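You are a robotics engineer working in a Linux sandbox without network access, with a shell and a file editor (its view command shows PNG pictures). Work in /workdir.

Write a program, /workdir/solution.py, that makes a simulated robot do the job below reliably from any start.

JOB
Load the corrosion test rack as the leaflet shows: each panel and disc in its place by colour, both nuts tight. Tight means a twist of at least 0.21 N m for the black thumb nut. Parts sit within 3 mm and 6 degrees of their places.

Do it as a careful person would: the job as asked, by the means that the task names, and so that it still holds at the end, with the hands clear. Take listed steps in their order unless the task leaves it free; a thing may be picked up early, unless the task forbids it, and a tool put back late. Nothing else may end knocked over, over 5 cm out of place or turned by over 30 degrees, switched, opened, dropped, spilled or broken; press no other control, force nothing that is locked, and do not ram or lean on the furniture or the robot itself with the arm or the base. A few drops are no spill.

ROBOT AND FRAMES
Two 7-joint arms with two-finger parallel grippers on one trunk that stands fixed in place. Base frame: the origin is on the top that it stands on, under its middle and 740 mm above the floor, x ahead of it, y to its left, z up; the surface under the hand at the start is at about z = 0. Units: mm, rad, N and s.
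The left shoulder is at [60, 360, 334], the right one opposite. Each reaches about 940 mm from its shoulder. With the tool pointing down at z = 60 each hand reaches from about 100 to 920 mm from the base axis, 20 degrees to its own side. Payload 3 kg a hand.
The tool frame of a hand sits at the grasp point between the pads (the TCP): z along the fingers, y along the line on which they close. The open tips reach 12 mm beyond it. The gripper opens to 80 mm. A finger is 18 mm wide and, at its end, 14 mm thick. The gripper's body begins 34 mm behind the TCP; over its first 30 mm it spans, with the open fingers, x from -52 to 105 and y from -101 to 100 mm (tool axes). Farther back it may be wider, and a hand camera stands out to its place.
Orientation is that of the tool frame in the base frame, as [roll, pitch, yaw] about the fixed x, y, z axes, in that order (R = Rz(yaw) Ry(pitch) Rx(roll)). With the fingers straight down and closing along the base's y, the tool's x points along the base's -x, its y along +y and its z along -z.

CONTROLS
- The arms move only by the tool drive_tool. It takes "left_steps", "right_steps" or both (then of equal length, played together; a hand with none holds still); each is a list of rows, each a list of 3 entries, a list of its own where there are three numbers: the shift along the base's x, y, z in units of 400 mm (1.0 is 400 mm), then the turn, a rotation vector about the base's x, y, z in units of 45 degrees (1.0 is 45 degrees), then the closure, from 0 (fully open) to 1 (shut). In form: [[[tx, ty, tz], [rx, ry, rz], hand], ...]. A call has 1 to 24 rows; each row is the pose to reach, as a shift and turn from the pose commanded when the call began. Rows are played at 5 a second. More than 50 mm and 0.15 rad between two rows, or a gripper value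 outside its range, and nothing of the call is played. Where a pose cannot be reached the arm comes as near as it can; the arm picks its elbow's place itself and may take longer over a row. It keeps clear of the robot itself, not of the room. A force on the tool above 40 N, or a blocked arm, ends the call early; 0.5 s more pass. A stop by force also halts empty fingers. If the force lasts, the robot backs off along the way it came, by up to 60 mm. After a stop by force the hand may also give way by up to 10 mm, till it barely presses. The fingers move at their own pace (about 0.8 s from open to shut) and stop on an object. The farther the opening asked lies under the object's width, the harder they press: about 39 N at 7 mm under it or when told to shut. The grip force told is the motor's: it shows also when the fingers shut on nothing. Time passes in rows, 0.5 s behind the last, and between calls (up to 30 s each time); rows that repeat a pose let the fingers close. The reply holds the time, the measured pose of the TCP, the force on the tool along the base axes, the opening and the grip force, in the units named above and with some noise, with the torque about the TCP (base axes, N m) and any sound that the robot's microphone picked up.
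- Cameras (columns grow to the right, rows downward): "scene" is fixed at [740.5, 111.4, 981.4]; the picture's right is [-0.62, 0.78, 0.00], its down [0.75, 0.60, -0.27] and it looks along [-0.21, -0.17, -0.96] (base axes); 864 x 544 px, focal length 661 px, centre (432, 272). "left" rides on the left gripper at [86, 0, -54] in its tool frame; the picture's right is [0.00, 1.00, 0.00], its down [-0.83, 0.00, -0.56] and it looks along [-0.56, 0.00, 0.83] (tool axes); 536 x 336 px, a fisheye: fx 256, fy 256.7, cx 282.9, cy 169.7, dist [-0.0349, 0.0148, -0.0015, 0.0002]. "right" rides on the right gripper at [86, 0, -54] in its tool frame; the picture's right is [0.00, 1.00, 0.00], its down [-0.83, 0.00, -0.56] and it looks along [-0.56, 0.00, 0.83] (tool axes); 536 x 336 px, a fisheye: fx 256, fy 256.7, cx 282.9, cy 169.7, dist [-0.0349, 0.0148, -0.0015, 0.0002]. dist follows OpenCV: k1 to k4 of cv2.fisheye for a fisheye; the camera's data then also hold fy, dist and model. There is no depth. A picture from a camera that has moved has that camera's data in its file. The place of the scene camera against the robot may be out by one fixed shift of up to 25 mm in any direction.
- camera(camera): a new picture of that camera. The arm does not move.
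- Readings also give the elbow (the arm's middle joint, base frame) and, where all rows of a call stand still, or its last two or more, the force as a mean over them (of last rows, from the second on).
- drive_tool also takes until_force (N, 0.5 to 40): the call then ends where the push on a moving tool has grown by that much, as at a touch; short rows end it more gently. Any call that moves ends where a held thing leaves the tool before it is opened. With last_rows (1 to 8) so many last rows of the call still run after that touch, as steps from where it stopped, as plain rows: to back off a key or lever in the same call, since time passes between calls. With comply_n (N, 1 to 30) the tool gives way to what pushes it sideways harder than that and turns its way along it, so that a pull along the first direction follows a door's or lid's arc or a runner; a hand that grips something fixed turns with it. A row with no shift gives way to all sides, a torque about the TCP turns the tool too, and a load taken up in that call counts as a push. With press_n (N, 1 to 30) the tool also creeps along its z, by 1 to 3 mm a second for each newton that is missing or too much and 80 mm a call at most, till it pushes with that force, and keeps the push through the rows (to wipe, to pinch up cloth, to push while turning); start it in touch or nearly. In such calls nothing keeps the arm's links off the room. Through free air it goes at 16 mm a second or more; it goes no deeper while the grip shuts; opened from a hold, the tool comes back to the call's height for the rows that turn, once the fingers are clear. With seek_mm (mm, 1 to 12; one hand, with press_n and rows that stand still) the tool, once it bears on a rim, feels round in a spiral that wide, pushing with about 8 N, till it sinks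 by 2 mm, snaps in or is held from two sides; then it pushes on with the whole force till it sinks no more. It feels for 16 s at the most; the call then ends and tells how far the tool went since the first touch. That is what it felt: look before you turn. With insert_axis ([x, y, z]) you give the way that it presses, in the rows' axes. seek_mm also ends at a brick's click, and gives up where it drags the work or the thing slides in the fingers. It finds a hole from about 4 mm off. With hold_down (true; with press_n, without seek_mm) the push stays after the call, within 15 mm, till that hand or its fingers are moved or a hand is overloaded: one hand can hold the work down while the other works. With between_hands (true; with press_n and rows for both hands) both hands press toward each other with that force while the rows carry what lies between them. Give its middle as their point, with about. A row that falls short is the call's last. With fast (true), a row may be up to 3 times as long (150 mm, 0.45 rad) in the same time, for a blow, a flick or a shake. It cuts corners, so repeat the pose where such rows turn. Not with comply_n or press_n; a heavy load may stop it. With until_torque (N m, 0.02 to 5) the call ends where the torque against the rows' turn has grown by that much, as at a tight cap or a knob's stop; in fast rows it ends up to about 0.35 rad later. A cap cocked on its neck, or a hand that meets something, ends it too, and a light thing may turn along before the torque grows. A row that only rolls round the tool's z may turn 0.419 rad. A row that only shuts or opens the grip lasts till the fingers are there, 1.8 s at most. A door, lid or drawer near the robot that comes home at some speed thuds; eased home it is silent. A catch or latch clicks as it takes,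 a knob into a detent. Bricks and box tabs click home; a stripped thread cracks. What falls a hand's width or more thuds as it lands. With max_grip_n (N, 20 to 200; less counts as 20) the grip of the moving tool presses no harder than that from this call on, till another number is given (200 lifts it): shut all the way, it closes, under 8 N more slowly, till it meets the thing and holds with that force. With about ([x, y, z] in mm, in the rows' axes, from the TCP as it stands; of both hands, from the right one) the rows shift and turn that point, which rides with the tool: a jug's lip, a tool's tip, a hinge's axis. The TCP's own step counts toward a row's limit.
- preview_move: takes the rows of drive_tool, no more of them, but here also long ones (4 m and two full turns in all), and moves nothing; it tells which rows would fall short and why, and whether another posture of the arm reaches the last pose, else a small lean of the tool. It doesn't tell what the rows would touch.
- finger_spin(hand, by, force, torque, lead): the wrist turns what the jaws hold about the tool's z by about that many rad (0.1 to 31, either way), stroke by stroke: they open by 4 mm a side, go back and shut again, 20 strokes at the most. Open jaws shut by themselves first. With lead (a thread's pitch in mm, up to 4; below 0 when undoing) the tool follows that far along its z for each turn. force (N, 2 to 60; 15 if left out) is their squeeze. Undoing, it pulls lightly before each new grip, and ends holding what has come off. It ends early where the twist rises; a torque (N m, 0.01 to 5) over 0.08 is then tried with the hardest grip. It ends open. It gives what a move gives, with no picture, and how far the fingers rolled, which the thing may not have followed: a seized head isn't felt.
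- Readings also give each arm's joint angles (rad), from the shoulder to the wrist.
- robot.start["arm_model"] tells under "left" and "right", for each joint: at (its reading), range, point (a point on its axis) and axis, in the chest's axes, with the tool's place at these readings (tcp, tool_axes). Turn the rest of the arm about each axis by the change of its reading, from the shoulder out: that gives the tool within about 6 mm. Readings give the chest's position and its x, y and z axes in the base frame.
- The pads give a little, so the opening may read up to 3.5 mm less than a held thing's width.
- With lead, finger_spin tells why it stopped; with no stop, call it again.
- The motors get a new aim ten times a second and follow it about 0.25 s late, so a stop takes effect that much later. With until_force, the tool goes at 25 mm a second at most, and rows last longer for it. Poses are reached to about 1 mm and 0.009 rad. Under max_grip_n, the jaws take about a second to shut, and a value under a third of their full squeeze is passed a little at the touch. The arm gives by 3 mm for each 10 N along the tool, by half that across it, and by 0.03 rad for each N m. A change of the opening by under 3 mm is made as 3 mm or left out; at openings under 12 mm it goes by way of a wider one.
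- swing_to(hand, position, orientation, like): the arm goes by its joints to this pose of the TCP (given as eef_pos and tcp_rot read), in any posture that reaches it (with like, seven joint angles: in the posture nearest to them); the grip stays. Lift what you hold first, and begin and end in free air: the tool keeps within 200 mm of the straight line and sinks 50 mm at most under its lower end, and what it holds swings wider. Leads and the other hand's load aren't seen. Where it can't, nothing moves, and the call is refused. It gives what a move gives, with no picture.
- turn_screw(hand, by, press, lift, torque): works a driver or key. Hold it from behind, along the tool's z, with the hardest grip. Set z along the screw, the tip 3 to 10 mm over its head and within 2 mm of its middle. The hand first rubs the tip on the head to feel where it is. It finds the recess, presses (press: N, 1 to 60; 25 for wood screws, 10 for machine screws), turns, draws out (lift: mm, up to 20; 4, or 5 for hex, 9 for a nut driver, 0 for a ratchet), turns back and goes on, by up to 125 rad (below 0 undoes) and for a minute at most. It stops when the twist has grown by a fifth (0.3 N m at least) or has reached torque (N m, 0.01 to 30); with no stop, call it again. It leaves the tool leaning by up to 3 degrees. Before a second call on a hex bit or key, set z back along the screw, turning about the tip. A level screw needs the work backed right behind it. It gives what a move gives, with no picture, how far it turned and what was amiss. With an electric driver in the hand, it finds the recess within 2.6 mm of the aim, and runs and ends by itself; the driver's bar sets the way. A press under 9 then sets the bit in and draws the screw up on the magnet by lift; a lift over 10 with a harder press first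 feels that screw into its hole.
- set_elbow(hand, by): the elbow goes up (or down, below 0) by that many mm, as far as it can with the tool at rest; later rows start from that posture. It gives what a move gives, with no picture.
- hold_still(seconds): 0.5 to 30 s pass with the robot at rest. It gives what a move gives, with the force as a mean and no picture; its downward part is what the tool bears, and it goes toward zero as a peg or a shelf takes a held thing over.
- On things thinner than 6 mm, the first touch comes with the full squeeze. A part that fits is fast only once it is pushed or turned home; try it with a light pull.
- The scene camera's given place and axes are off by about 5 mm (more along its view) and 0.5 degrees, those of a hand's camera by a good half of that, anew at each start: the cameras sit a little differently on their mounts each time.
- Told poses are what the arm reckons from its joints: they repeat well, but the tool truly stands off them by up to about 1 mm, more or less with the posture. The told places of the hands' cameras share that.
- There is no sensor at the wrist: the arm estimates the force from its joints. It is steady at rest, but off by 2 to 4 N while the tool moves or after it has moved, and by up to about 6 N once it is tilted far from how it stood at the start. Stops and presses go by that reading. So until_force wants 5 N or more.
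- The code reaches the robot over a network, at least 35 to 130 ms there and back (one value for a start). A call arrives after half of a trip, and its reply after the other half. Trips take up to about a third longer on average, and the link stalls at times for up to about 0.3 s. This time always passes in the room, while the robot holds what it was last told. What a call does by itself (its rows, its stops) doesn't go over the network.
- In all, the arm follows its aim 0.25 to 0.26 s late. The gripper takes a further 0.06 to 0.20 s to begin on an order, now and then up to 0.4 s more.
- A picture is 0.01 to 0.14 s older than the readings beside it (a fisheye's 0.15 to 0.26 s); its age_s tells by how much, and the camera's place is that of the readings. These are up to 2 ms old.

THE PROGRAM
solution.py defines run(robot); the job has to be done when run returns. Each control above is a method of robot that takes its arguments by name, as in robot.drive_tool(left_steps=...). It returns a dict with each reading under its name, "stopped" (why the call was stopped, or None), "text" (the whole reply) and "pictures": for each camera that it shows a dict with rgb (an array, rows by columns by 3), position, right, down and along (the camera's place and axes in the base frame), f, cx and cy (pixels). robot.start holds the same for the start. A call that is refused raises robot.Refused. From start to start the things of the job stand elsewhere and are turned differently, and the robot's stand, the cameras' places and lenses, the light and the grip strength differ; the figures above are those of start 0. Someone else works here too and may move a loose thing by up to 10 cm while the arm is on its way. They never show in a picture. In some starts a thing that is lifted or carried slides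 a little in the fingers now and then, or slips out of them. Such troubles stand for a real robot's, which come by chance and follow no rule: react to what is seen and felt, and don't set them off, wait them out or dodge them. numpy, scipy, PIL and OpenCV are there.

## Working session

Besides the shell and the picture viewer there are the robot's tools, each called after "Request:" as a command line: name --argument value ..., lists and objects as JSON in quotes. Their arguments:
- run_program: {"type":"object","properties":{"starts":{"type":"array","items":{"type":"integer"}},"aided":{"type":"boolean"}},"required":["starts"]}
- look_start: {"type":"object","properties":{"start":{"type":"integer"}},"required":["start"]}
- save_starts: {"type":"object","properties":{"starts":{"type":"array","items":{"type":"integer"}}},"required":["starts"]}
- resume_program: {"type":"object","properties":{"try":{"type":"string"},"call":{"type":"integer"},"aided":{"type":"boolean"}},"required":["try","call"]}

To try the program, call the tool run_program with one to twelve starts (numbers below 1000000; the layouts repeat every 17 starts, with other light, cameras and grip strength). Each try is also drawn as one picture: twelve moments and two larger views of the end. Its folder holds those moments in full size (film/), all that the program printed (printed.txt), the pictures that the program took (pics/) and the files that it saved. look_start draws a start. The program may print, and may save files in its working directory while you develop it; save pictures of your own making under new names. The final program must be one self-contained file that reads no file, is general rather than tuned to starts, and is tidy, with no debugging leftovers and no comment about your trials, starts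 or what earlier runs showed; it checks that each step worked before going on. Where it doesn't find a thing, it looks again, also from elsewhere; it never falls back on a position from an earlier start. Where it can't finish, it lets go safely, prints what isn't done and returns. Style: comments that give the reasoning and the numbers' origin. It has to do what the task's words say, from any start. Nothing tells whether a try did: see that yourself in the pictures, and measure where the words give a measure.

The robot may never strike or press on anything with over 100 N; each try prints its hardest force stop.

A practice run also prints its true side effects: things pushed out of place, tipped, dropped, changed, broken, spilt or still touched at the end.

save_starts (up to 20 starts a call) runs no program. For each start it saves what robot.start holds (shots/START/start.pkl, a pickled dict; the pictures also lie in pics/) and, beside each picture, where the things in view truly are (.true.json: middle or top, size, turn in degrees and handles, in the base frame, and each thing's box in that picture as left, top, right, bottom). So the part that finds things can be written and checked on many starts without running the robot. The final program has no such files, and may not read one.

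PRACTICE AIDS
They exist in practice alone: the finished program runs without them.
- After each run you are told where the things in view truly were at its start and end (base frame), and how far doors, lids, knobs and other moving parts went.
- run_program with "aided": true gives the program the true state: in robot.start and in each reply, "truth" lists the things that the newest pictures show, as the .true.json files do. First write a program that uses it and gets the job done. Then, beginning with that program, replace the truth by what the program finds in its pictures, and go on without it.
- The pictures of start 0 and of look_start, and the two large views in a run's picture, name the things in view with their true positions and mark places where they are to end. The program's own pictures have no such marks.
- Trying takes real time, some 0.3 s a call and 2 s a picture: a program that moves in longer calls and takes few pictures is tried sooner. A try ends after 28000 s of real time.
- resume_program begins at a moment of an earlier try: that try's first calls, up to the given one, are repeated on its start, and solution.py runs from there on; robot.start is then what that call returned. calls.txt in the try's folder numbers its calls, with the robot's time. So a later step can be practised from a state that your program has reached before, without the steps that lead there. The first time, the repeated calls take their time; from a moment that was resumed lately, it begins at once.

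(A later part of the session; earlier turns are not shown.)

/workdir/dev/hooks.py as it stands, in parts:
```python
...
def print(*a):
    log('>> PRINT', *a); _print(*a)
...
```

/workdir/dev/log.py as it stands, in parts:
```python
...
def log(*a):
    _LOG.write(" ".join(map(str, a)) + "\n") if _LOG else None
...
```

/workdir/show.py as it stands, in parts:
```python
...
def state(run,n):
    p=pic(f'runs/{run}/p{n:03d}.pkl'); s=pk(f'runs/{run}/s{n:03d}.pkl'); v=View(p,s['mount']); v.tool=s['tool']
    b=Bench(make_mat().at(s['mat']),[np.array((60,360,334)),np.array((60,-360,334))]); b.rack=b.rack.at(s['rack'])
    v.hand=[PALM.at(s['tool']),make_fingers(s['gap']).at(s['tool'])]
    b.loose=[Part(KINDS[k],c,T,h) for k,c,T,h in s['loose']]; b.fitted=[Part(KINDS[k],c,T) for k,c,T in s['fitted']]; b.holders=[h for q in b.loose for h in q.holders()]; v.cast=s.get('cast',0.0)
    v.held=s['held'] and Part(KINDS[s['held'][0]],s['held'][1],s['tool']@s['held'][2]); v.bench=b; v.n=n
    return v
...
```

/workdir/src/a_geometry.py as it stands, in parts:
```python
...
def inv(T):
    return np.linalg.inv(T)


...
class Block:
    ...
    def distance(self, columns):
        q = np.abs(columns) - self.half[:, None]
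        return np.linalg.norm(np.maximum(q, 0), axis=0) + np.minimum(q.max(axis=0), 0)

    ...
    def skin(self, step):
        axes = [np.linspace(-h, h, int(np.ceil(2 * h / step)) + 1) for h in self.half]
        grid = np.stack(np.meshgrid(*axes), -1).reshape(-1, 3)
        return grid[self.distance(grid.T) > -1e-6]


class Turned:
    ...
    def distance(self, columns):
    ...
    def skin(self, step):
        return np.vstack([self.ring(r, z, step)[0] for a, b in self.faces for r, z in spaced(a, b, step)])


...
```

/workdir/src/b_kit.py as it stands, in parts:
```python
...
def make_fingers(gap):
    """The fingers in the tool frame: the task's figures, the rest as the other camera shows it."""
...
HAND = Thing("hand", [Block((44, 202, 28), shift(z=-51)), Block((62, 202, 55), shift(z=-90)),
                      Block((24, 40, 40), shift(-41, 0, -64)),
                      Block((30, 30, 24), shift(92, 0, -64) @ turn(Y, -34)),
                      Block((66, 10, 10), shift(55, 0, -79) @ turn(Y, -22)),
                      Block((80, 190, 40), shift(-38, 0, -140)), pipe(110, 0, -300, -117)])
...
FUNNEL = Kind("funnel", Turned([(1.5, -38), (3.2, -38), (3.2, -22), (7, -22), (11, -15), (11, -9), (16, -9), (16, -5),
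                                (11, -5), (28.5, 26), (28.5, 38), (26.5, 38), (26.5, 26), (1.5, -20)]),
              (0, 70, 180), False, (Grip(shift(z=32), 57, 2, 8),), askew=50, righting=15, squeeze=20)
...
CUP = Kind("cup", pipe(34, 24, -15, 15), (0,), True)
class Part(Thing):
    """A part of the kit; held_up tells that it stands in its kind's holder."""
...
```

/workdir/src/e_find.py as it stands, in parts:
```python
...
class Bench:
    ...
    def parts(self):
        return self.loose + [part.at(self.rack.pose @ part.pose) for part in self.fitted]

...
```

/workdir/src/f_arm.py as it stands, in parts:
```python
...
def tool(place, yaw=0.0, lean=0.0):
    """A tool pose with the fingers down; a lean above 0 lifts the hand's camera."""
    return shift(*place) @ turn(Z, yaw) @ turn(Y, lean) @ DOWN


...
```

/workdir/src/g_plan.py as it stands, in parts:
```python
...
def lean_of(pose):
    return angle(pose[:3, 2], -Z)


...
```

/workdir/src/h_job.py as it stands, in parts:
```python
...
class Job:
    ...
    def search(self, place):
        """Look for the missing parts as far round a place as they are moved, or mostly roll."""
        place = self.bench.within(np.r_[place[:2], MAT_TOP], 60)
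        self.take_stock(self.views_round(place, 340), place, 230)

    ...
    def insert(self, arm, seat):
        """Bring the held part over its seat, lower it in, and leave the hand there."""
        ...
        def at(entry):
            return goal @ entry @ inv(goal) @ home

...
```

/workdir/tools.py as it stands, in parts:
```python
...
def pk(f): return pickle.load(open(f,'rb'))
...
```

```bash
cd /workdir && cat dev/log.py dev/hooks.py dev/resume.py dev/drops.py; cat t20.py; cat np1.py; cat mix.py show.py; cat exp/e31.py
```

```text
import pickle, time, os
_LOG = open('log.txt', 'w', buffering=1) if os.path.basename(os.getcwd()) != 'workdir' else None
def log(*a):
    _LOG.write(" ".join(map(str, a)) + "\n") if _LOG else None
class Spy:
    def __init__(s, robot):
        s._r = robot; s.start = robot.start; s.Refused = robot.Refused; s.n = 0; s.gaps = {}; s.truth = robot.start.get('truth'); s.t = 0
    def __getattr__(s, name):
        f = getattr(s._r, name)
        def call(**kw):
            s.n += 1
            try: r = f(**kw)
            except s.Refused as e:
                log(f'#{s.n} {name} REFUSED', e); raise
            if r.get('truth'): s.truth = r['truth']
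            s.t = r.get('t', s.t)
            if name == 'camera':
                p = dict(r['pictures'][kw['camera']]); p['truth'] = r.get('truth'); p['gap'] = getattr(s, 'gaps', {}).get(kw['camera']); p['side'] = kw['camera']
                p['jpg'] = cv2.imencode('.png', p.pop('rgb'))[1]
                pickle.dump(p, open(f'p{s.n:03d}.pkl', 'wb')); log(f'#{s.n} camera {kw["camera"]}')
                return r
            if 'left_finger_gap' in r: s.gaps = {k: r[k + '_finger_gap'] for k in ('left', 'right')}
            h = kw.get('hand') or ('left' if 'left_steps' in kw else 'right')
            o = ' '.join(f'{k}={np.round(v, 2).tolist() if not isinstance(v, (str, bool)) else v}' for k, v in kw.items() if not k.endswith('_steps') and k != 'hand')
            if h + '_eef_pos' in r:
                extra = {k: v for k, v in r.items() if (not k.startswith(('left', 'right', 'chest', 'stop')) and k not in ('t', 'text', 'pictures', 'truth', 'stopped'))}
                why = (r["stopped"] or "").split("; the commanded")[0].replace('the force on the tool changed by as much as was asked', 'TOUCH').replace(f' ({h} hand)', '')
                log(f'#{s.n} t{r["t"]:.0f} {name[:5]} {h[0]} n{len(kw.get(h + "_steps", []))} {o} p{r[h + "_eef_pos"]} F{r[h + "_contact_force"]} T{r[h + "_torque"][2]} q{[round(x, 1) for x in r[h + "_joint angles"]]} gap{r[h + "_finger_gap"]}/{r[h + "_gripper_force"]:.0f} {why} {extra or ""}')
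            elif 'fall short' in r['text']: log(f'#{s.n} {name} {r["text"][:160]}')
            return r
        return call
def fmt(T):
    return f'[{T[0,3]:.1f} {T[1,3]:.1f} {T[2,3]:.1f}] z[{T[0,2]:.2f} {T[1,2]:.2f} {T[2,2]:.2f}] h{heading(T[:3,0]):.1f}'
def ftw(t): return f'{t[:3].round(2)} {np.degrees(t[3:]).round(2)}'


import traceback
def _wrap(owner, name, after):
    f = getattr(owner, name) if not isinstance(owner, dict) else owner[name]
    def g(*a, **k):
        t = time.process_time()
        try: r = f(*a, **k)
        except (Mishap, Hopeless) as e:
            log(f'>> {name} raised {e}'); raise
        try: after(r, time.process_time() - t, *a, **k)
        except Exception: log(traceback.format_exc())
        return r
    if isinstance(owner, dict): owner[name] = g
    else: setattr(owner, name, g)
def _p(p): return None if p is None else f'{p.name} {fmt(p.pose)}' + (' H' if getattr(p, 'held_up', 0) else '')
def _th(job, arm):
    T = [t for t in (job.robot.truth or []) if arm.held.kind.name in t['name']]
    c = apply(arm.pose, arm.held.place)
    if not T: return ''
    t = min(T, key=lambda t: np.linalg.norm(np.array(t['centre']) - c))
    return f"TRUE held {apply(inv(arm.pose), t['centre']).round(1)} tilt {t.get('tilt')}" if np.linalg.norm(np.array(t['centre']) - c) < 20 else ''
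_G = globals(); _last = {}
def _keep(key):
    def f(r, *a, **k): _last.setdefault(key, []).append(r); del _last[key][:-4]
    return f
_wrap(_G, 'likeness', _keep('like')); _wrap(_G, 'agreement', _keep('agree'))
_L = lambda k, n: ' '.join(f'{x:.2f}' for x in _last.get(k, [])[-n:])
_wrap(_G, 'find_parts', lambda r, t, kind, colour, *a, **k: log(f'>> find {colour} {kind.name} {t:.0f}s', '; '.join(f'{l:.2f} {p.place.round().astype(int).tolist()} t{p.tilt:.0f}' + 'H' * p.held_up for p, l in r if l > 0.3 or p is r[0][0])))
_wrap(_G, 'find_flat', lambda r, t, *a, **k: log(f'>> flat {t:.0f}s', _p(r[0]), round(r[1], 2)))
_wrap(_G, 'calibrate', lambda r, t, *a, **k: log('>> mount', ftw(twist_to(np.eye(4), r[0])), _p(r[1])))
_wrap(Job, 'inspect', lambda r, t, job, part, *a: log('>> inspect', _p(part), '->', _p(r)))
_wrap(Job, 'pick', lambda r, t, job, part, seat: log(f'>> NO PLAN {t:.0f}s', _p(part)) if r is None else log(f'>> PICKED {t:.0f}s', _p(part), r[0].side, 'stage', r[1], 'held', fmt(r[0].held.pose)))
_wrap(Job, 'sight', lambda r, t, job, arm: log('>> sight', fmt(arm.held.pose), 'agree', _L('agree', 3), r, _p(job.bench.rack), _th(job, arm)))
_wrap(Job, 'standing', lambda r, t, job, seat, views: views and log('>> SEATED', seat.name, len(views), ftw(twist_to(job.bench.rack.pose @ seat.settled.pose, r[0].pose)), _L('like', 2), r[2]))
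_wrap(Job, 'recognise', lambda r, t, job, part, views, listed: log('>> recognise', _p(part), '->', fmt(r.pose), _L('like', 1)))
_wrap(Job, 'lower', lambda r, t, job, arm, seat, *a: log('>> LOWER', seat.name, r))
_wrap(Job, 'hand_over', lambda r, t, job, arm: log('>> HANDED', r.side, fmt(r.held.pose)))
_wrap(Job, 'wrench', lambda r, t, job, arm, *a: log('>> twist', round(r, 2)))
_wrap(_G, 'lean', lambda r, t, *a: log(f'>> lean {t:.0f}s', _p(r[0]), round(r[1], 2)))
_wrap(_G, 'gaping', lambda r, t, *a: log('>> gaping', round(r, 2), _L('agree', 2)))
_wrap(Job, 'set_down', lambda r, t, job, arm, *s: log('>> SET DOWN', _p(job.bench.loose[0])))
_look = Job.look
def _look2(job, arm):
    v = _look(job, arm); b = job.bench
    pickle.dump(dict(mount=arm.mount, cast=arm.cast, holders=[(h.name, h.pose) for h in b.holders], tool=arm.pose, gap=arm.gap, mat=b.mat.pose, rack=b.rack.pose, held=None if arm.held is None else (arm.held.kind.name, arm.held.colour, arm.held.pose),
                     loose=[(p.kind.name, p.colour, p.pose, p.held_up) for p in b.loose], fitted=[(p.kind.name, p.colour, p.pose) for p in b.fitted]), open(f's{job.robot.n:03d}.pkl', 'wb'))
    return v
Job.look = _look2
_print = print
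def print(*a):
    log('>> PRINT', *a); _print(*a)
_run = run
def run(robot):
    try: _run(Spy(robot))
    except Exception:
        log(traceback.format_exc()); _print(traceback.format_exc()[-700:])


def restore(robot, run_name, n, hold=True):
    """a Job in the state that the picture call n (or the last before it) of an earlier run had"""
    import glob
    d = f'/workdir/runs/{run_name}'
    N = sorted(int(f.split('/s')[-1][:-4]) for f in glob.glob(d + '/s*.pkl'))
    KINDS = {k.name: k for k in (PANEL, DISC, SPACER, NUT, TUBE, FUNNEL, CUP)}
    job = Job.__new__(Job); job.robot = robot
    pics = robot.start.get('pictures') or {}
    for side in PARKS:
        if side not in pics: pics[side] = robot.camera(camera=side)['pictures'][side]
    robot.start['pictures'] = pics
    job.arms = [Arm(robot, side) for side in PARKS]
    import os
    for k in N:
        if k > n: break
        s = pickle.load(open(f'{d}/s{k:03d}.pkl', 'rb')); side = pickle.load(open(f'{d}/p{k:03d}.pkl', 'rb'))['side']
        arm = job.arms[side == 'left']; arm.mount, arm.cast = s['mount'], s['cast']
    b = job.bench = Bench(make_mat().at(s['mat']), [a.shoulder for a in job.arms]); b.rack = b.rack.at(s['rack'])
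    b.loose = [Part(KINDS[k], c, T, h) for k, c, T, h in s['loose']]
    for name, T in s['holders']:
        if name == 'holder': b.holders.append(Thing('holder', [(PANEL if T[2, 3] > 30 else DISC).holder], T))
        else: b.holders.append(Part(CUP, 'white', T))
    job.todo = list(leaflet_steps()); k = len(s['fitted']); job.done, job.todo = job.todo[:k], job.todo[k:]; b.fitted = [x.settled for x in job.done]
    job.parked, job.shunned, job.denied, job.confirmed = set(), [], [], None
    if s['held'] and hold:
        arm.held = Part(KINDS[s['held'][0]], s['held'][1], s['held'][2]); arm.width = arm.gap; arm.opening = 0.0
    return job
def advance(job):
    job.done.append(job.todo.pop(0)); job.bench.fitted.append(job.done[-1].settled)
def run(robot):
    try: experiment(Spy(robot))
    except Exception:
        log(traceback.format_exc()); _print(traceback.format_exc()[-700:])


# practice only: every part is dropped once on its way, to exercise the recoveries
import random
_drop = {'armed': None, 'done': set()}
_rng = random.Random()
_pick0, _drive0, _run0 = Job.pick, Arm.drive, Job.run
def _pick(job, part, seat):
    r = _pick0(job, part, seat)
    if r and seat.name not in _drop['done'] and seat is job.todo[0]:
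        _drop['done'].add(seat.name); _drop['armed'] = r[0]
    return r
def _drive(arm, poses, **options):
    if _drop['armed'] is arm and arm.held is not None and len(poses) > 6 and not options:
        _drop['armed'] = None
        k = _rng.randint(2, min(8, len(poses) - 3))
        rows = arm.rows(poses[:k + 2])
        for row in rows[k - 1:]: row[2] = float(1 - min(80, arm.width + 14) / 80)
        arm.note(arm.robot.drive_tool(**{arm.side + '_steps': rows})); arm.aim = arm.pose
        log('>> DROPPED', arm.held.name, arm.pose[:3, 3])
        arm.robot.hold_still(seconds=1)
        arm.jaws(0)
        return True
    return _drive0(arm, poses, **options)
Job.pick, Arm.drive = _pick, _drive
_check0 = Job.check_seat
Job.tighten = lambda job, arm, seat: None
Job.check_seat = lambda job, arm, seat: None if seat.part.kind is NUT else _check0(job, arm, seat)
def _run1(job):
    _rng.seed(int(abs(job.arms[0].pose[0, 3]) * 10))
    job.survey()
    job.persist(job.make_room, job.todo[0])
    T = job.todo
    order = [T[i] for i in ORDER]
    job.todo = order + [s for s in T if s not in order]
    _drop['done'] |= {T[i].name for i in SPARED(_rng)}
    for seat in order:
        try:
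            job.persist(job.fill, seat); _print('ok', seat.name, round(job.robot.t)); log('>> OK', seat.name)
            job.bench.fitted.append(seat.settled if seat.part.kind is not NUT else seat.part.at(raised(seat.part.pose, 8)))
        except (Hopeless, job.robot.Refused) as e:
            print('HOPELESS', seat.name, e)
            job.leave()
        job.done.append(job.todo.pop(0))
Job.run = _run1
ORDER = [0, 1, 2, 3, 4, 5, 16, 18, 19]
SPARED = lambda rng: rng.sample(range(4), 2)
# where does the held panel's near edge end?
from show import *
import re
def sights(kindname,prefixes):
    for f in sorted(sum((glob.glob(f'runs/{a}*/log.txt') for a in prefixes),[])):
        n=0
        for l in open(f):
            if l[0]=='#' and 'camera' in l: n=int(l[1:].split()[0])
            if l.startswith('>> sight'):
                run=f.split('/')[1]; s=pk(f'runs/{run}/s{n:03d}.pkl')
                if s['held'][0]==kindname: yield run,n,l
def profile(v,zs):
    h=v.held; T=h.pose; side=np.sign((v.eye-h.place)@T[:3,1]); down=np.sign(T[:3,2]@v.tool[:3,2])
    P=np.array([apply(T,np.c_[0*zs+x,0*zs+side*24,down*(40+zs)]) for x in (-0.7,0,0.7)])
    return sample(v.tint(h.colour),v.project(P))[...,0].max(0), sample(v.smooth,v.project(P[1]))
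if __name__=='__main__':
    zs=np.arange(-30,40,0.5); rows=[]; rgb=[]; out=[]
    for run,n,l in sights('panel',['023','026','027']):
        v=state(run,n); p,c=profile(v,zs); rows.append(np.repeat(np.dstack([p[None]*255]*3),4,0)); rgb.append(np.repeat(c[None],4,0))
        k=np.cumsum(p-0.5).argmax(); 
        if abs(zs[k])>3: out.append(f'{run[2:3]}_{run[9:]}:{n}{v.held.colour[0]} {zs[k]}')
    print(len(rows),' | '.join(out))
    a,b=np.vstack(rows),np.vstack(rgb); a[:,60]=(255,0,0)
    im=np.hstack([a,b]).astype(np.uint8); h=len(im)//8*4+4; im=np.vstack([im,np.zeros((2*h-len(im),280,3),np.uint8)]); montage([im[:h],im[h:]],'m.png',2,2.2)
# the NO PLAN states of run 027: restore, and say why
from tools import *
import sys,time,glob,types,re
g=src(); globals().update(g)
KINDS={k.name:k for k in (PANEL,DISC,SPACER,NUT,TUBE,FUNNEL,CUP)}
def job_at(run,n):
    s=int(run.split('start')[1]); st=load(s%17); rb=types.SimpleNamespace(start=st); job=Job.__new__(Job); job.robot=rb; job.arms=[Arm(rb,k) for k in PARKS]
    N=sorted(int(f.split('/s')[-1][:-4]) for f in glob.glob(f'runs/{run}/s*.pkl')); k=max(k for k in N if k<=n); s=pk(f'runs/{run}/s{k:03d}.pkl')
    b=job.bench=Bench(make_mat().at(s['mat']),[a.shoulder for a in job.arms]); b.rack=b.rack.at(s['rack'])
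    b.loose=[Part(KINDS[k],c,T,h) for k,c,T,h in s['loose']]; b.fitted=[Part(KINDS[k],c,T) for k,c,T in s['fitted']]
    for name,T in s['holders']: b.holders.append(Thing('holder',[(PANEL if T[2,3]>30 else DISC).holder],T) if name=='holder' else Part(CUP,'white',T))
    job.todo=list(leaflet_steps()); job.done=[]; job.shunned=[]; job.denied=[]; job.parked=set(); job.confirmed=None
    return job
def cases(prefix='027'):
    for f in sorted(glob.glob(f'runs/{prefix}_*/log.txt')):
        n=0
        for l in open(f):
            if l[0]=='#': n=int(l[1:].split()[0])
            if l.startswith('>> NO PLAN'): yield f.split('/')[1],n,l.strip()
def part_of(job,l):
    w=l.split(); colour,kind=w[4],KINDS[w[5]]; P=[float(x) for x in re.search(r'\[([^]]*)\]',l).group(1).split()]
    c=[p for p in job.bench.loose if p.kind is kind and p.colour==colour]
    if c: return min(c,key=lambda p:np.linalg.norm(p.place-P))
    ax=unit([float(x) for x in re.search(r'z\[([^]]*)\]',l).group(1).split()])
    p=Part(kind,colour,shift(*P)@turn(Z,heading(ax))@turn(Y,angle(ax,Z))); job.bench.add(p); return p
def plot(job,part,sc=1.0):
    b=job.bench; im=np.full((440,820,3),255,np.uint8); M=inv(b.mat.pose)
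    def px(P): q=apply(M,P); return np.c_[q[:,1]+400,q[:,0]+240].astype(int)
    for th,c in [(b.mat,(200,220,230)),(b.rack,(150,150,150))]+[(h,(0,160,0)) for h in b.holders]+[(p,(0,0,255)) for p in b.parts()]+[(part,(255,0,0))]:
        for s in th.solids[:1]: cv2.polylines(im,[cv2.convexHull(px(apply(th.pose@s.at,s.skin(5))).astype(np.int32))],True,c,2)
    cv2.line(im,(100,30),(750,30),(0,0,0),1)
    for a in job.arms: cv2.circle(im,tuple(int(x) for x in px(a.shoulder[None])[0]),110,(0,0,0),1)
    return im
if __name__=='__main__':
  ims=[]
  for run,n,l in cases():
    job=job_at(run,n); p=part_of(job,l); sp=Space(job.bench,p); why=Counter()
    for arm,gr in grasps(job.arms,p):
        if not sp.body_clear(gr.pose,6): why['leaflet' if distance(job.bench.walls[:1],apply(gr.pose,sp.body)).min()<6 else 'body-large' if distance(sp.large,apply(gr.pose,sp.body)).min()<6 else 'body-small']+=1
        elif not sp.admit(gr,1.5,False): why['fingers']+=1
        elif min(arm.room(gr.pose),arm.room(raised(gr.pose,130)))<=0.1: why['reach']+=1
        else: why['onward']+=1
    print(run,n,p.name,apply(inv(job.bench.mat.pose),p.place).round(),round(p.tilt),dict(why))
    im=plot(job,p); cv2.putText(im,f'{run[-3:]}:{n}',(5,430),0,1,(0,0,0),2); ims.append(im)
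  montage(ims,'m.png',3,0.55)
# mix.py run:N ... [-o] [-b]: montage across runs
import sys; from show import *
ims=[]; sc=1.5 if '-b' in sys.argv else 1
for a in sys.argv[1:]:
    if a[0]=='-': continue
    r,n=a.split(':'); run=[d.split('/')[-1] for d in glob.glob('runs/'+r.replace('_','_start'))][0]; N=numbers(run); v=state(run,min(N,key=lambda k:abs(k-int(n))))
    im=overlay(v,[v.bench.rack,*v.bench.parts()]+([v.held] if v.held else []),sc=2) if '-o' in sys.argv else np.ascontiguousarray(v.rgb[::-1,::-1])
    im=cv2.resize(im,(int(536*sc),int(336*sc)),interpolation=cv2.INTER_AREA); cv2.putText(im,f'{r}:{v.n}',(5,18),0,0.6,(255,255,0),2); ims.append(im)
montage(ims,'m.png',2 if sc>1 or len(ims)==4 else min(3,len(ims)),1)
# show.py RUN N... [-o] : montage of hand pictures (call numbers; negative = from the end); -o overlays the believed state
from tools import *
import sys,glob
g=src(); globals().update(g)
KINDS={k.name:k for k in (PANEL,DISC,SPACER,NUT,TUBE,FUNNEL,CUP)}
def state(run,n):
    p=pic(f'runs/{run}/p{n:03d}.pkl'); s=pk(f'runs/{run}/s{n:03d}.pkl'); v=View(p,s['mount']); v.tool=s['tool']
    b=Bench(make_mat().at(s['mat']),[np.array((60,360,334)),np.array((60,-360,334))]); b.rack=b.rack.at(s['rack'])
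    v.hand=[PALM.at(s['tool']),make_fingers(s['gap']).at(s['tool'])]
    b.loose=[Part(KINDS[k],c,T,h) for k,c,T,h in s['loose']]; b.fitted=[Part(KINDS[k],c,T) for k,c,T in s['fitted']]; b.holders=[h for q in b.loose for h in q.holders()]; v.cast=s.get('cast',0.0)
    v.held=s['held'] and Part(KINDS[s['held'][0]],s['held'][1],s['tool']@s['held'][2]); v.bench=b; v.n=n
    return v
def numbers(run): return sorted(int(f.split('/p')[-1][:-4]) for f in glob.glob(f'runs/{run}/p*.pkl'))
if __name__=='__main__':
    run=sys.argv[1]; a=[x for x in sys.argv[2:] if x[0]!='-' or x[1].isdigit()]; N=numbers(run); ims=[]
    sc=1.5 if '-b' in sys.argv else 1
    for x in map(int,a):
        v=state(run,N[x] if x<0 else min(N,key=lambda n:abs(n-x)))
        im=overlay(v,[v.bench.rack,*v.bench.parts()]+([v.held] if v.held else []),sc=2) if '-o' in sys.argv else np.ascontiguousarray(v.rgb[::-1,::-1])
        im=cv2.resize(im,(int(536*sc),int(336*sc)),interpolation=cv2.INTER_AREA); cv2.putText(im,str(v.n),(5,18),0,0.6,(255,255,0),2); ims.append(im)
    montage(ims,'m.png',2 if sc>1 or len(ims)==4 else min(3,len(ims)),1)
def experiment(robot):
    job = restore(robot, '023_start93', 449, hold=False)
    R, L = job.arms
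    L.note(robot.finger_spin(hand='left', by=31, lead=1.5, force=15, torque=0.33)); L.aim = L.pose
    log('>> spin', L.reply['stopped'])
    L.opening = 38
    place = L.aim[:3, 3].copy(); yaw = L.bearing(place) + L.mid_roll + 50
    def phase():
        back = L.aim
        pose = tool((0, 0, 0), yaw - 50, 30); cam = pose @ L.camera
        pose = shift(*(place - cam[:3, 3] - 150 * cam[:3, 2])) @ pose
        L.move(raised(L.aim, 40), pose); v = job.look(L)
        L.move(raised(back, 40), back)
        nut = Part(NUT, 'black', job.bench.rack.pose @ STUDS[0] @ shift(z=109))
        nut = fit(slide(nut, [v], grid(4, 1))[0], [v], prior(np.eye(4), (3, 3, 0.5), (.1, .1, .1)))
        a = np.radians(np.arange(0, 360, 2)); P = nut.place + np.c_[13.4 * np.cos(a), 13.4 * np.sin(a), 8 + 0 * a]
        g = sample(v.smooth, v.project(P)).mean(1)
        log('>> phase', round(np.degrees(np.angle((g * np.exp(12j * a)).sum())) / 12, 1), round(abs((g * np.exp(12j * a)).mean()), 1))
    L.move(tool(place, yaw)); phase()
    for stroke in (6, 10):
        out = []
        for k in range(12):
            start = tool(place, yaw - 5 * k)
            L.move(start); L.jaws(0, max_grip_n=200); g0 = L.gap
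            L.drive([nudge(start, np.r_[0, 0, 0, 0, 0, -np.radians(d)]) for d in (stroke / 3, stroke * 2 / 3, stroke, stroke)])
            loaded, g1 = L.torque, L.gap
            L.jaws(38); L.drive([L.aim] * 2)
            out.append(f'{loaded - L.torque:.2f}({g0},{g1})')
        log('>> strokes', stroke, *out); phase()
    for limit in (0.3, 0.4, 0.5):
        start = tool(place, yaw); L.move(start); L.jaws(0)
        L.drive([nudge(start, np.r_[0, 0, 0, 0, 0, -np.radians(d)]) for d in range(2, 48, 2)], until_torque=limit)
        why, loaded = L.reply['stopped'], L.torque
        L.jaws(38); L.drive([L.aim] * 2)
        log('>> until', limit, why, round(loaded - L.torque, 2))
    phase()
    L.move(raised(L.aim, 60))
```

```bash
cd /workdir && grep -n '' runs/027_start204/log.txt | awk -F: '$0 ~ /#48[0-9] |#49[0-9] |#50[0-3] /{print}' | cut -c1-230 | head -30; python3 mix.py 027_204:492 027_204:496 -b
```

```text
513:#481 t901 drive l n24  p[429.3, 137.5, 243.4] F[1.4, -1.1, -0.7] T0.05 q[0.2, -0.2, 0.4, 2.5, 0.1, 0.9, 0.1] gap30.0/0  
514:#482 camera left
518:#484 t922 drive l n21  p[551.8, 211.1, 152.8] F[0.0, 0.9, 0.7] T0.11 q[0.0, 0.2, 0.3, 2.4, -0.2, 0.6, -1.6] gap30.0/0  
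519:#485 camera left
520:#487 t927 drive l n21  p[514.4, 195.6, 153.5] F[2.4, -1.0, -0.1] T0.05 q[0.2, 0.1, 0.1, 2.4, -0.0, 0.7, 0.2] gap30.0/0  
521:#488 camera left
524:#490 t934 drive l n16  p[532.4, 220.6, 83.4] F[2.4, 0.2, -1.4] T-0.19 q[-0.1, 0.3, 0.3, 2.4, 1.2, 0.5, -2.3] gap71.0/0  
525:#491 camera left
527:#492 t935 drive l n2  p[532.4, 219.9, 60.8] F[1.9, 0.4, -2.5] T-0.03 q[-0.1, 0.4, 0.3, 2.4, 1.3, 0.5, -2.4] gap71.0/0  
528:#493 t936 drive l n5 until_force=9 p[533.6, 220.5, 55.7] F[2.7, 0.5, -0.7] T-0.24 q[-0.1, 0.4, 0.3, 2.4, 1.3, 0.5, -2.4] gap71.0/0 stopped in row 3: TOUCH 
529:#494 t937 drive l n2  p[531.8, 220.2, 83.0] F[2.5, 0.8, -2.1] T-0.19 q[-0.1, 0.3, 0.3, 2.4, 1.2, 0.5, -2.3] gap71.0/0  
532:#496 t940 drive l n13  p[580.7, 263.1, 243.9] F[0.1, 0.4, -0.1] T-0.13 q[0.0, 0.0, 0.2, 2.3, -0.1, 0.8, -1.8] gap71.0/0  
533:#497 camera left
534:#499 t946 drive l n24  p[453.7, 204.2, 243.7] F[1.6, -0.5, -0.4] T0.02 q[0.1, -0.2, 0.3, 2.5, 0.1, 0.9, 0.1] gap71.0/0  
535:#500 camera left
537:#502 t961 drive l n21  p[550.9, 210.6, 152.4] F[0.0, 0.3, -0.5] T0.02 q[0.1, 0.2, 0.2, 2.4, -0.2, 0.6, -1.6] gap71.0/0  
538:#503 camera left
```

View /workdir/v/m.png

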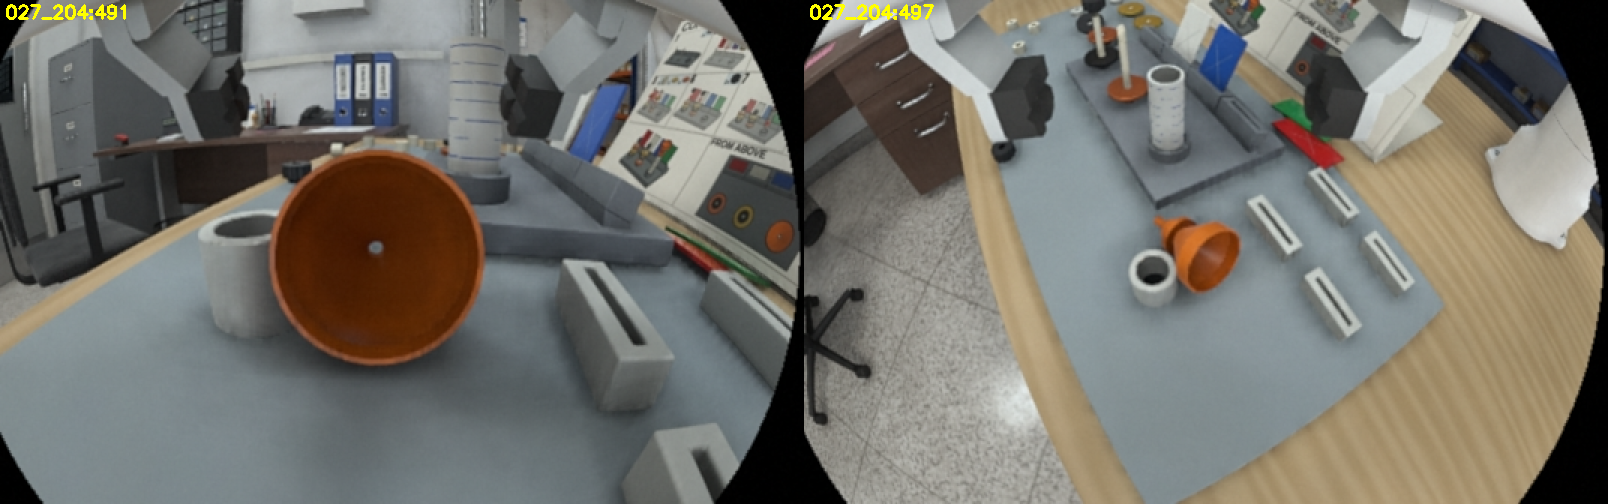

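```bash
cd /workdir && grep -B3 'fingers met' runs/027_start204/log.txt | grep -E 'TOUCH|stopped' | cut -c1-200; cat > /tmp/a.py <<'E'
import sys; sys.path.insert(0,'/workdir')
from show import *
import re
run='027_start204'
L=open(f'runs/{run}/log.txt').read().split('\n'); n=0
for i,l in enumerate(L):
    if l[:1]=='#' and 'camera' in l: n=int(l[1:].split()[0])
    if 'TOUCH' in l and n>480 and any('fingers met' in x for x in L[i:i+4]):
        v=state(run,n); s=pk(f'runs/{run}/s{n:03d}.pkl'); T=v.tool.copy(); T[:3,3]=[float(x) for x in re.search(r' p\[([^]]*)\]',l).group(1).split(',')]
        f=[p for p in v.bench.loose if p.kind is FUNNEL][0]
        cup=[Part(CUP,'white',X_) for nm,X_ in s['holders'] if nm!='holder']
        out=[]
        for nm,th in [('funnel',[f]),('cup',cup),('mat',[v.bench.mat]),('rack',[v.bench.rack]),('parts',[p for p in v.bench.parts() if p is not f])]:
            out.append(f'{nm} fing {distance(th,make_fingers(71).at(T).skin(3),80).min():.0f} body {distance(th,HAND.at(T).skin(6),80).min():.0f}')
        print(n,round(lean_of(T)),(inv(T)@f.pose)[:3,3].round(),(inv(T)@f.pose)[:3,2].round(2),out)
E
python3 /tmp/a.py
```

```text
#493 t936 drive l n5 until_force=9 p[533.6, 220.5, 55.7] F[2.7, 0.5, -0.7] T-0.24 q[-0.1, 0.4, 0.3, 2.4, 1.3, 0.5, -2.4] gap71.0/0 stopped in row 3: TOUCH 
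#511 t976 drive l n5 until_force=9 p[532.9, 221.8, 55.1] F[1.2, 0.9, -1.4] T-0.2 q[0.0, 0.4, 0.1, 2.4, 1.5, 0.8, 0.4] gap71.0/0 stopped in row 3: TOUCH 
#530 t1022 drive l n5 until_force=9 p[533.1, 219.4, 52.9] F[0.0, -0.4, 0.2] T-0.04 q[0.1, 0.4, 0.2, 2.4, 0.0, 0.3, -1.1] gap70.8/0 stopped in row 4: TOUCH 
#550 t1070 drive r n5 until_force=9 p[532.7, 223.5, 52.2] F[-0.5, 0.1, 0.8] T0.17 q[0.8, 1.3, 0.3, 0.8, -0.6, 1.4, -0.6] gap70.8/0 stopped in row 4: TOUCH 
#912 t1206 drive r n5 until_force=9 p[531.3, 227.3, 46.7] F[-0.9, 1.6, 1.4] T0.08 q[0.5, 1.0, 0.4, 1.4, -0.3, 0.7, -0.8] gap71.0/1 stopped in row 4: TOUCH 
#932 t1257 drive l n5 until_force=9 p[532.7, 220.2, 53.4] F[1.8, 1.0, 0.2] T-0.13 q[0.4, 0.4, -0.2, 2.4, 1.5, 0.6, -2.5] gap71.0/0 stopped in row 3: TOUCH 
#950 t1296 drive l n5 until_force=9 p[532.1, 221.5, 55.0] F[2.7, 1.5, -0.2] T-0.39 q[0.4, 0.5, -0.3, 2.4, 1.6, 0.9, 0.5] gap71.0/0 stopped in row 2: TOUCH 
#969 t1342 drive l n5 until_force=9 p[533.9, 219.5, 52.6] F[0.7, 0.5, 1.2] T0.05 q[0.5, 0.4, -0.2, 2.4, 0.4, 0.3, -1.4] gap71.0/0 stopped in row 3: TOUCH 
#990 t1390 drive r n5 until_force=9 p[531.0, 224.0, 51.3] F[-2.6, 0.4, 1.0] T0.16 q[0.8, 1.3, 0.5, 0.7, -0.7, 1.5, -0.6] gap70.8/0 stopped in row 4: TOUCH 
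491 35 [-9. -1. 41.] [ 0.61 -0.   -0.79] ['funnel fing 6 body 31', 'cup fing 80 body 80', 'mat fing 33 body 30', 'rack fing 59 body 80', 'parts fing 80 body 80']
509 49 [-0.  1. 43.] [-0.38 -0.   -0.92] ['funnel fing 6 body 34', 'cup fing 80 body 80', 'mat fing 32 body 36', 'rack fing 61 body 80', 'parts fing 80 body 80']
528 4 [-28.  -1.  28.] [ 0.92  0.01 -0.38] ['funnel fing 6 body 24', 'cup fing 80 body 80', 'mat fing 32 body 80', 'rack fing 58 body 60', 'parts fing 80 body 61']
548 19 [24.  1. 35.] [-0.79 -0.   -0.61] ['funnel fing 6 body 26', 'cup fing 80 body 80', 'mat fing 30 body 68', 'rack fing 60 body 73', 'parts fing 80 body 47']
910 13 [39.  0. 13.] [-0.99 -0.   -0.13] ['funnel fing 7 body 17', 'cup fing 80 body 80', 'mat fing 25 body 61', 'rack fing 66 body 38', 'parts fing 80 body 28']
930 34 [-10.  -0.  40.] [ 0.61 -0.   -0.79] ['funnel fing 7 body 29', 'cup fing 80 body 80', 'mat fing 30 body 28', 'rack fing 58 body 80', 'parts fing 80 body 80']
948 49 [-0. -0. 43.] [-0.39  0.   -0.92] ['funnel fing 7 body 34', 'cup fing 80 body 80', 'mat fing 32 body 36', 'rack fing 61 body 80', 'parts fing 80 body 80']
967 4 [-28.  -1.  28.] [ 0.92  0.   -0.38] ['funnel fing 6 body 24', 'cup fing 80 body 80', 'mat fing 32 body 80', 'rack fing 58 body 60', 'parts fing 80 body 61']
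988 20 [25. -1. 35.] [-0.79 -0.   -0.61] ['funnel fing 6 body 26', 'cup fing 80 body 80', 'mat fing 29 body 67', 'rack fing 61 body 73', 'parts fing 80 body 46']
```

```bash
cd /workdir && grep -E '>> (PRINT|DROPPED|OK|NO PLAN|lean|find (red|white|blue|green) panel|recognise)' runs/027_start210/log.txt | cut -c1-190 | sed -n 1,34p; echo; grep -E '>> (PRINT|DROPPED|OK|NO PLAN)' runs/027_start209/log.txt | cut -c1-150 | head -40
```

```text
>> find red panel 4s 0.78 [385, 199, 48] t0H
>> find blue panel 2s 0.75 [385, 114, 48] t0H
>> find green panel 3s 0.75 [459, 200, 48] t0H
>> find white panel 4s 0.57 [460, 116, 48] t0H
>> lean 2s white cup [458.5 103.0 30.2] z[0.12 -0.95 0.30] h-88.7 0.17
>> lean 2s white cup [635.5 191.7 29.6] z[0.04 -0.12 0.99] h-101.9 0.18
>> recognise red panel [385.3 199.4 48.0] z[0.00 0.00 1.00] h-1.5 H -> [384.3 199.1 48.4] z[0.01 -0.00 1.00] h-0.2 0.73
>> DROPPED red panel [384.7 167.9 204.6]
>> PRINT Trying again: the red panel slipped out of the fingers.
>> lean 5s red panel [385.8 210.1 54.4] z[0.04 0.38 0.92] h180.0 0.76
>> lean 4s red panel [411.6 225.1 34.1] z[0.10 0.42 0.90] h67.1 0.32
>> find red panel 14s 0.25 [384, 215, 48] t0H
>> lean 4s red panel [385.8 210.0 54.4] z[0.03 0.38 0.92] h179.5 0.74
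>> lean 4s red panel [398.0 208.4 51.7] z[-0.23 -0.74 0.63] h-18.9 0.29
>> find red panel 10s 0.29 [398, 208, 52] t51
>> find red panel 1s 0.68 [386, 196, 48] t1H
>> lean 7s red panel [385.7 210.1 54.7] z[0.04 0.38 0.92] h180.0 0.75
>> lean 7s red panel [384.3 209.7 54.9] z[0.04 0.38 0.92] h176.3 0.67
>> find red panel 17s 
>> recognise raised the red panel is no longer where it was
>> PRINT Trying again: the red panel is no longer where it was.
>> lean 4s red panel [385.7 210.4 55.0] z[0.03 0.38 0.93] h179.7 0.72
>> lean 4s red panel [374.9 201.1 35.7] z[0.33 -0.29 0.90] h-44.1 0.34
>> find red panel 10s 0.23 [386, 218, 48] t1H
>> lean 4s red panel [385.9 210.1 54.3] z[0.04 0.38 0.92] h179.9 0.74
>> lean 4s red panel [397.9 209.6 51.4] z[-0.23 -0.73 0.64] h-18.3 0.28
>> find red panel 9s 0.28 [398, 210, 51] t50
>> find red panel 1s 0.69 [386, 201, 48] t1H
>> lean 8s red panel [385.8 210.1 54.6] z[0.04 0.38 0.92] h179.8 0.76
>> lean 8s red panel [385.4 209.2 52.6] z[0.02 0.38 0.92] h179.3 0.7
>> find red panel 19s 0.22 [384, 208, 49] t1H
>> recognise raised the red panel is no longer where it was
>> PRINT Trying again: the red panel is no longer where it was.
>> lean 4s red panel [386.1 210.3 53.9] z[0.03 0.38 0.92] h179.3 0.7

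>> DROPPED red panel [197.7  65.2 205. ]
>> PRINT Trying again: the red panel slipped out of the fingers.
>> OK red panel in slot 1
>> OK white panel in slot 2
>> DROPPED blue panel [311.1 -38.7 164.7]
>> PRINT Trying again: the blue panel slipped out of the fingers.
>> NO PLAN 0s blue panel [297.0 -86.4 9.1] z[-0.85 0.52 -0.00] h-109.2
>> PRINT HOPELESS blue panel in slot 3 no hand can take the blue panel where it lies
>> PRINT Trying again: the left hand was stopped on its way.
>> PRINT Trying again: the fingers met something above the green panel.
>> OK green panel in slot 4
>> DROPPED steel disc [483.  -63.7 149.6]
>> PRINT Trying again: the steel disc slipped out of the fingers.
>> OK steel disc on stud 1
>> DROPPED copper disc [456.7 -67.1 149.3]
>> PRINT Trying again: the copper disc slipped out of the fingers.
>> OK copper disc on stud 2
>> DROPPED black nut [518.2 -10.8 155.1]
>> PRINT Trying again: the black nut slipped out of the fingers.
>> OK black nut on stud 1
>> DROPPED white tube [358.6  66.  220.4]
>> PRINT Trying again: the white tube slipped out of the fingers.
>> NO PLAN 0s white tube [253.1 267.4 22.7] z[0.26 0.97 0.00] h-105.4
>> PRINT Trying again: only ways to the white tube are left on which a hand was stopped.
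>> NO PLAN 0s white tube [253.1 267.4 22.7] z[0.26 0.97 0.00] h-105.4
>> PRINT HOPELESS tube in the socket no hand can take the white tube where it lies
>> DROPPED orange funnel [351.  245.6 212.8]
>> PRINT Trying again: the orange funnel slipped out of the fingers.
>> PRINT Trying again: the funnel on the tube isn't home.
>> PRINT Trying again: the funnel on the tube isn't home.
>> PRINT Trying again: the funnel on the tube isn't home.
>> PRINT Trying again: the funnel on the tube isn't home.
>> PRINT Trying again: the funnel on the tube isn't home.
>> PRINT Trying again: the funnel on the tube isn't home.
>> PRINT Trying again: the funnel on the tube isn't home.
>> PRINT Trying again: the funnel on the tube isn't home.
>> PRINT Trying again: the funnel on the tube isn't home.
>> PRINT Trying again: the funnel on the tube isn't home.
>> PRINT HOPELESS funnel on the tube the funnel on the tube failed time and again
```

```bash
cd /workdir && grep -n -A14 'DROPPED red' runs/027_start210/log.txt | grep camera | head -3; grep -A40 'HOPELESS blue' runs/027_start209/log.txt | cut -c1-210 | head -50
```

```text
99-#93 camera left
103-#98 camera left
>> PRINT HOPELESS blue panel in slot 3 no hand can take the blue panel where it lies
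#215 t463 drive r n23  p[370.8, -457.6, 314.3] F[-0.6, 2.5, 1.5] T-0.4 q[-0.1, -0.7, -0.2, 2.8, -0.1, 1.1, -0.6] gap30.0/0  
#216 t465 drive r n5  p[380.2, -520.2, 329.5] F[-0.4, 2.2, 0.8] T-0.24 q[-0.2, -0.6, -0.2, 2.6, -0.1, 1.1, -0.4] gap30.0/0  
#218 t470 drive r n24  p[172.1, 157.1, 149.6] F[-1.8, 2.2, 0.4] T-0.31 q[0.7, 0.3, 0.6, 2.3, -0.3, 0.5, 0.5] gap30.0/0  
#219 camera right
#221 t475 drive r n21  p[213.7, 183.0, 149.8] F[0.4, 2.4, 1.2] T-0.2 q[0.3, 0.5, 1.0, 2.1, -0.5, 0.8, -1.5] gap30.0/0  
#222 t476 set_e r n0 by=300 p[213.5, 183.1, 149.8] F[0.4, 2.0, 2.5] T-0.26 q[0.9, 0.3, 0.4, 2.2, -0.1, 0.7, -1.8] gap30.0/0  
#223 camera right
>> recognise green panel [184.2 184.6 48.0] z[0.00 -0.00 1.00] h45.0 H -> [183.6 184.0 47.8] z[-0.00 -0.01 1.00] h45.0 0.76
#225 t479 drive r n9  p[183.4, 183.4, 119.4] F[-0.1, 1.6, 1.5] T-0.27 q[1.0, 0.4, 0.3, 2.3, 0.0, 0.5, -1.1] gap16.9/0  
#226 t480 drive r n2  p[183.3, 184.0, 96.7] F[0.0, 1.5, 1.9] T-0.15 q[1.0, 0.4, 0.3, 2.2, -0.0, 0.4, -1.0] gap16.9/0  
#227 t482 drive r n5 until_force=9 p[184.0, 183.7, 74.7] F[-0.2, 2.0, 2.2] T-0.08 q[1.0, 0.5, 0.3, 2.2, -0.0, 0.4, -1.0] gap16.9/0  
#228 t483 drive r n1 max_grip_n=200.0 p[184.0, 183.6, 74.8] F[-0.3, 2.3, 2.3] T-0.08 q[1.0, 0.5, 0.3, 2.2, -0.0, 0.4, -1.0] gap3.0/30  
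#229 t484 drive r n4  p[183.6, 183.5, 104.6] F[-0.4, 1.8, 1.5] T-0.33 q[1.0, 0.4, 0.3, 2.2, 0.0, 0.5, -1.1] gap3.0/30  
>> PICKED 0s green panel [184.2 184.6 48.0] z[0.00 -0.00 1.00] h45.0 H right stage None held [3.0 0.0 26.9] z[-0.13 -0.00 -0.99] h-90.0
#231 t487 drive r n12  p[265.7, 5.2, 125.0] F[0.3, 1.3, 1.9] T-0.24 q[0.5, 0.1, 0.5, 2.7, -1.2, 0.2, -0.2] gap3.0/30  
#232 camera right
>> sight [3.1 0.1 26.8] z[-0.13 -0.01 -0.99] h-89.6 agree 0.78 0.79 0.63 True rack [391.5 -18.5 0.0] z[0.00 0.00 1.00] h44.6 TRUE held [ 4.1 -0.8 27.6] tilt 24
#233 t488 drive r n2  p[266.1, 6.7, 120.1] F[-0.6, 0.1, 1.6] T-0.31 q[0.5, 0.1, 0.5, 2.7, -1.3, 0.2, -0.1] gap3.0/30  
#234 t490 drive r n6 until_force=9 p[269.0, 9.7, 108.7] F[-0.5, 0.8, 2.9] T-0.3 q[0.5, 0.1, 0.4, 2.7, -1.4, 0.2, -0.0] gap3.0/30  
#235 t491 drive r n4 until_force=18 p[264.2, 14.8, 109.6] F[1.6, -2.6, 2.2] T-0.45 q[0.5, 0.1, 0.5, 2.6, -1.4, 0.2, -0.0] gap3.0/30  
#236 t493 drive r n7 until_force=18 p[275.8, 4.8, 104.8] F[0.5, 1.4, 0.9] T-0.25 q[0.4, 0.2, 0.4, 2.5, -1.9, -0.1, 0.3] gap3.0/31  
#237 t494 drive r n2 until_force=18 p[276.8, 3.8, 105.9] F[-3.7, 1.8, 1.6] T-0.37 q[0.4, 0.2, 0.4, 2.5, -1.9, -0.1, 0.3] gap3.0/30  
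#238 t496 drive r n5 until_force=9 p[279.7, 6.3, 95.3] F[-1.8, 0.6, 4.1] T-0.28 q[0.3, 0.3, 0.5, 2.5, -2.0, -0.0, 0.4] gap3.0/30 stopped in row 5: TOUCH 
>> LOWER green panel in slot 4 True
#239 t497 drive r n1  p[279.7, 6.3, 95.3] F[-1.3, 1.2, 3.7] T-0.29 q[0.3, 0.3, 0.5, 2.5, -2.0, -0.0, 0.4] gap10.9/0  
#240 t498 drive r n2  p[279.6, 6.3, 95.3] F[-1.4, 1.1, 3.6] T-0.29 q[0.3, 0.3, 0.5, 2.5, -2.0, -0.0, 0.4] gap10.9/0  
#241 t500 drive r n4  p[268.7, -4.8, 136.9] F[-1.2, 0.2, 0.5] T-0.3 q[0.2, 0.1, 0.6, 2.8, -1.1, -0.1, -0.5] gap10.9/0  
#242 t500 drive r n23  p[268.8, -4.7, 139.1] F[0.9, 1.0, 0.0] T-0.23 q[0.2, 0.0, 0.6, 2.8, -1.1, -0.1, -0.5] gap10.9/0  
#243 preview_move left hand would fall short: row 7, 8 (row 7: the arm would meet the other arm; short by 27.0 mm and 0.105 rad; no clear posture reaches the last pose from here;
#244 preview_move left hand would fall short: row 7, 8 (row 7: the arm would meet the other arm; short by 46.0 mm and 0.192 rad; no clear posture reaches the last pose from here;
#245 preview_move left hand would fall short: row 7, 8 (row 7: the arm would meet the other arm; short by 19.0 mm and 0.052 rad; no clear posture reaches the last pose from here;
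#246 preview_move left hand would fall short: row 7, 8 (row 7: the arm would meet the other arm; short by 55.0 mm and 0.244 rad; no clear posture reaches the last pose from here;
#248 t506 drive l n23  p[312.8, 90.7, 176.3] F[0.9, 3.9, 1.2] T0.14 q[0.9, -0.2, -0.1, 2.8, 0.1, 0.6, -1.7] gap80.0/0 stopped in row 23 (right hand): the force on the tool passed its limit at 40 N (the readings
>> PRINT Trying again: the left hand was stopped on its way.
#249 t511 drive l n23  p[369.3, 523.9, 309.1] F[1.5, 0.5, 1.0] T0.15 q[-0.2, -0.6, -0.3, 2.7, -0.2, 1.1, -0.6] gap80.0/0  
#250 t513 drive l n5  p[380.2, 600.6, 330.0] F[1.4, 2.0, 0.9] T0.07 q[-0.3, -0.5, -0.4, 2.5, -0.2, 1.1, -0.5] gap80.0/0  
#252 t518 drive r n19  p[696.6, -319.6, 283.5] F[-0.1, 1.4, 2.6] T-0.09 q[-0.6, 0.7, 1.0, 1.5, -0.7, 1.5, -0.3] gap10.9/0  
#253 t520 set_e r n0 by=300 p[696.5, -319.6, 283.9] F[-0.1, 1.7, 0.4] T-0.11 q[-0.4, 0.5, 0.6, 1.5, -0.4, 1.4, -0.4] gap10.9/0  
#254 camera right
#256 t522 drive r n9  p[570.3, -191.7, 283.1] F[-0.4, 3.5, 3.2] T-0.3 q[-0.4, 0.2, 0.7, 2.0, -0.2, 1.3, -0.3] gap10.9/0  
```

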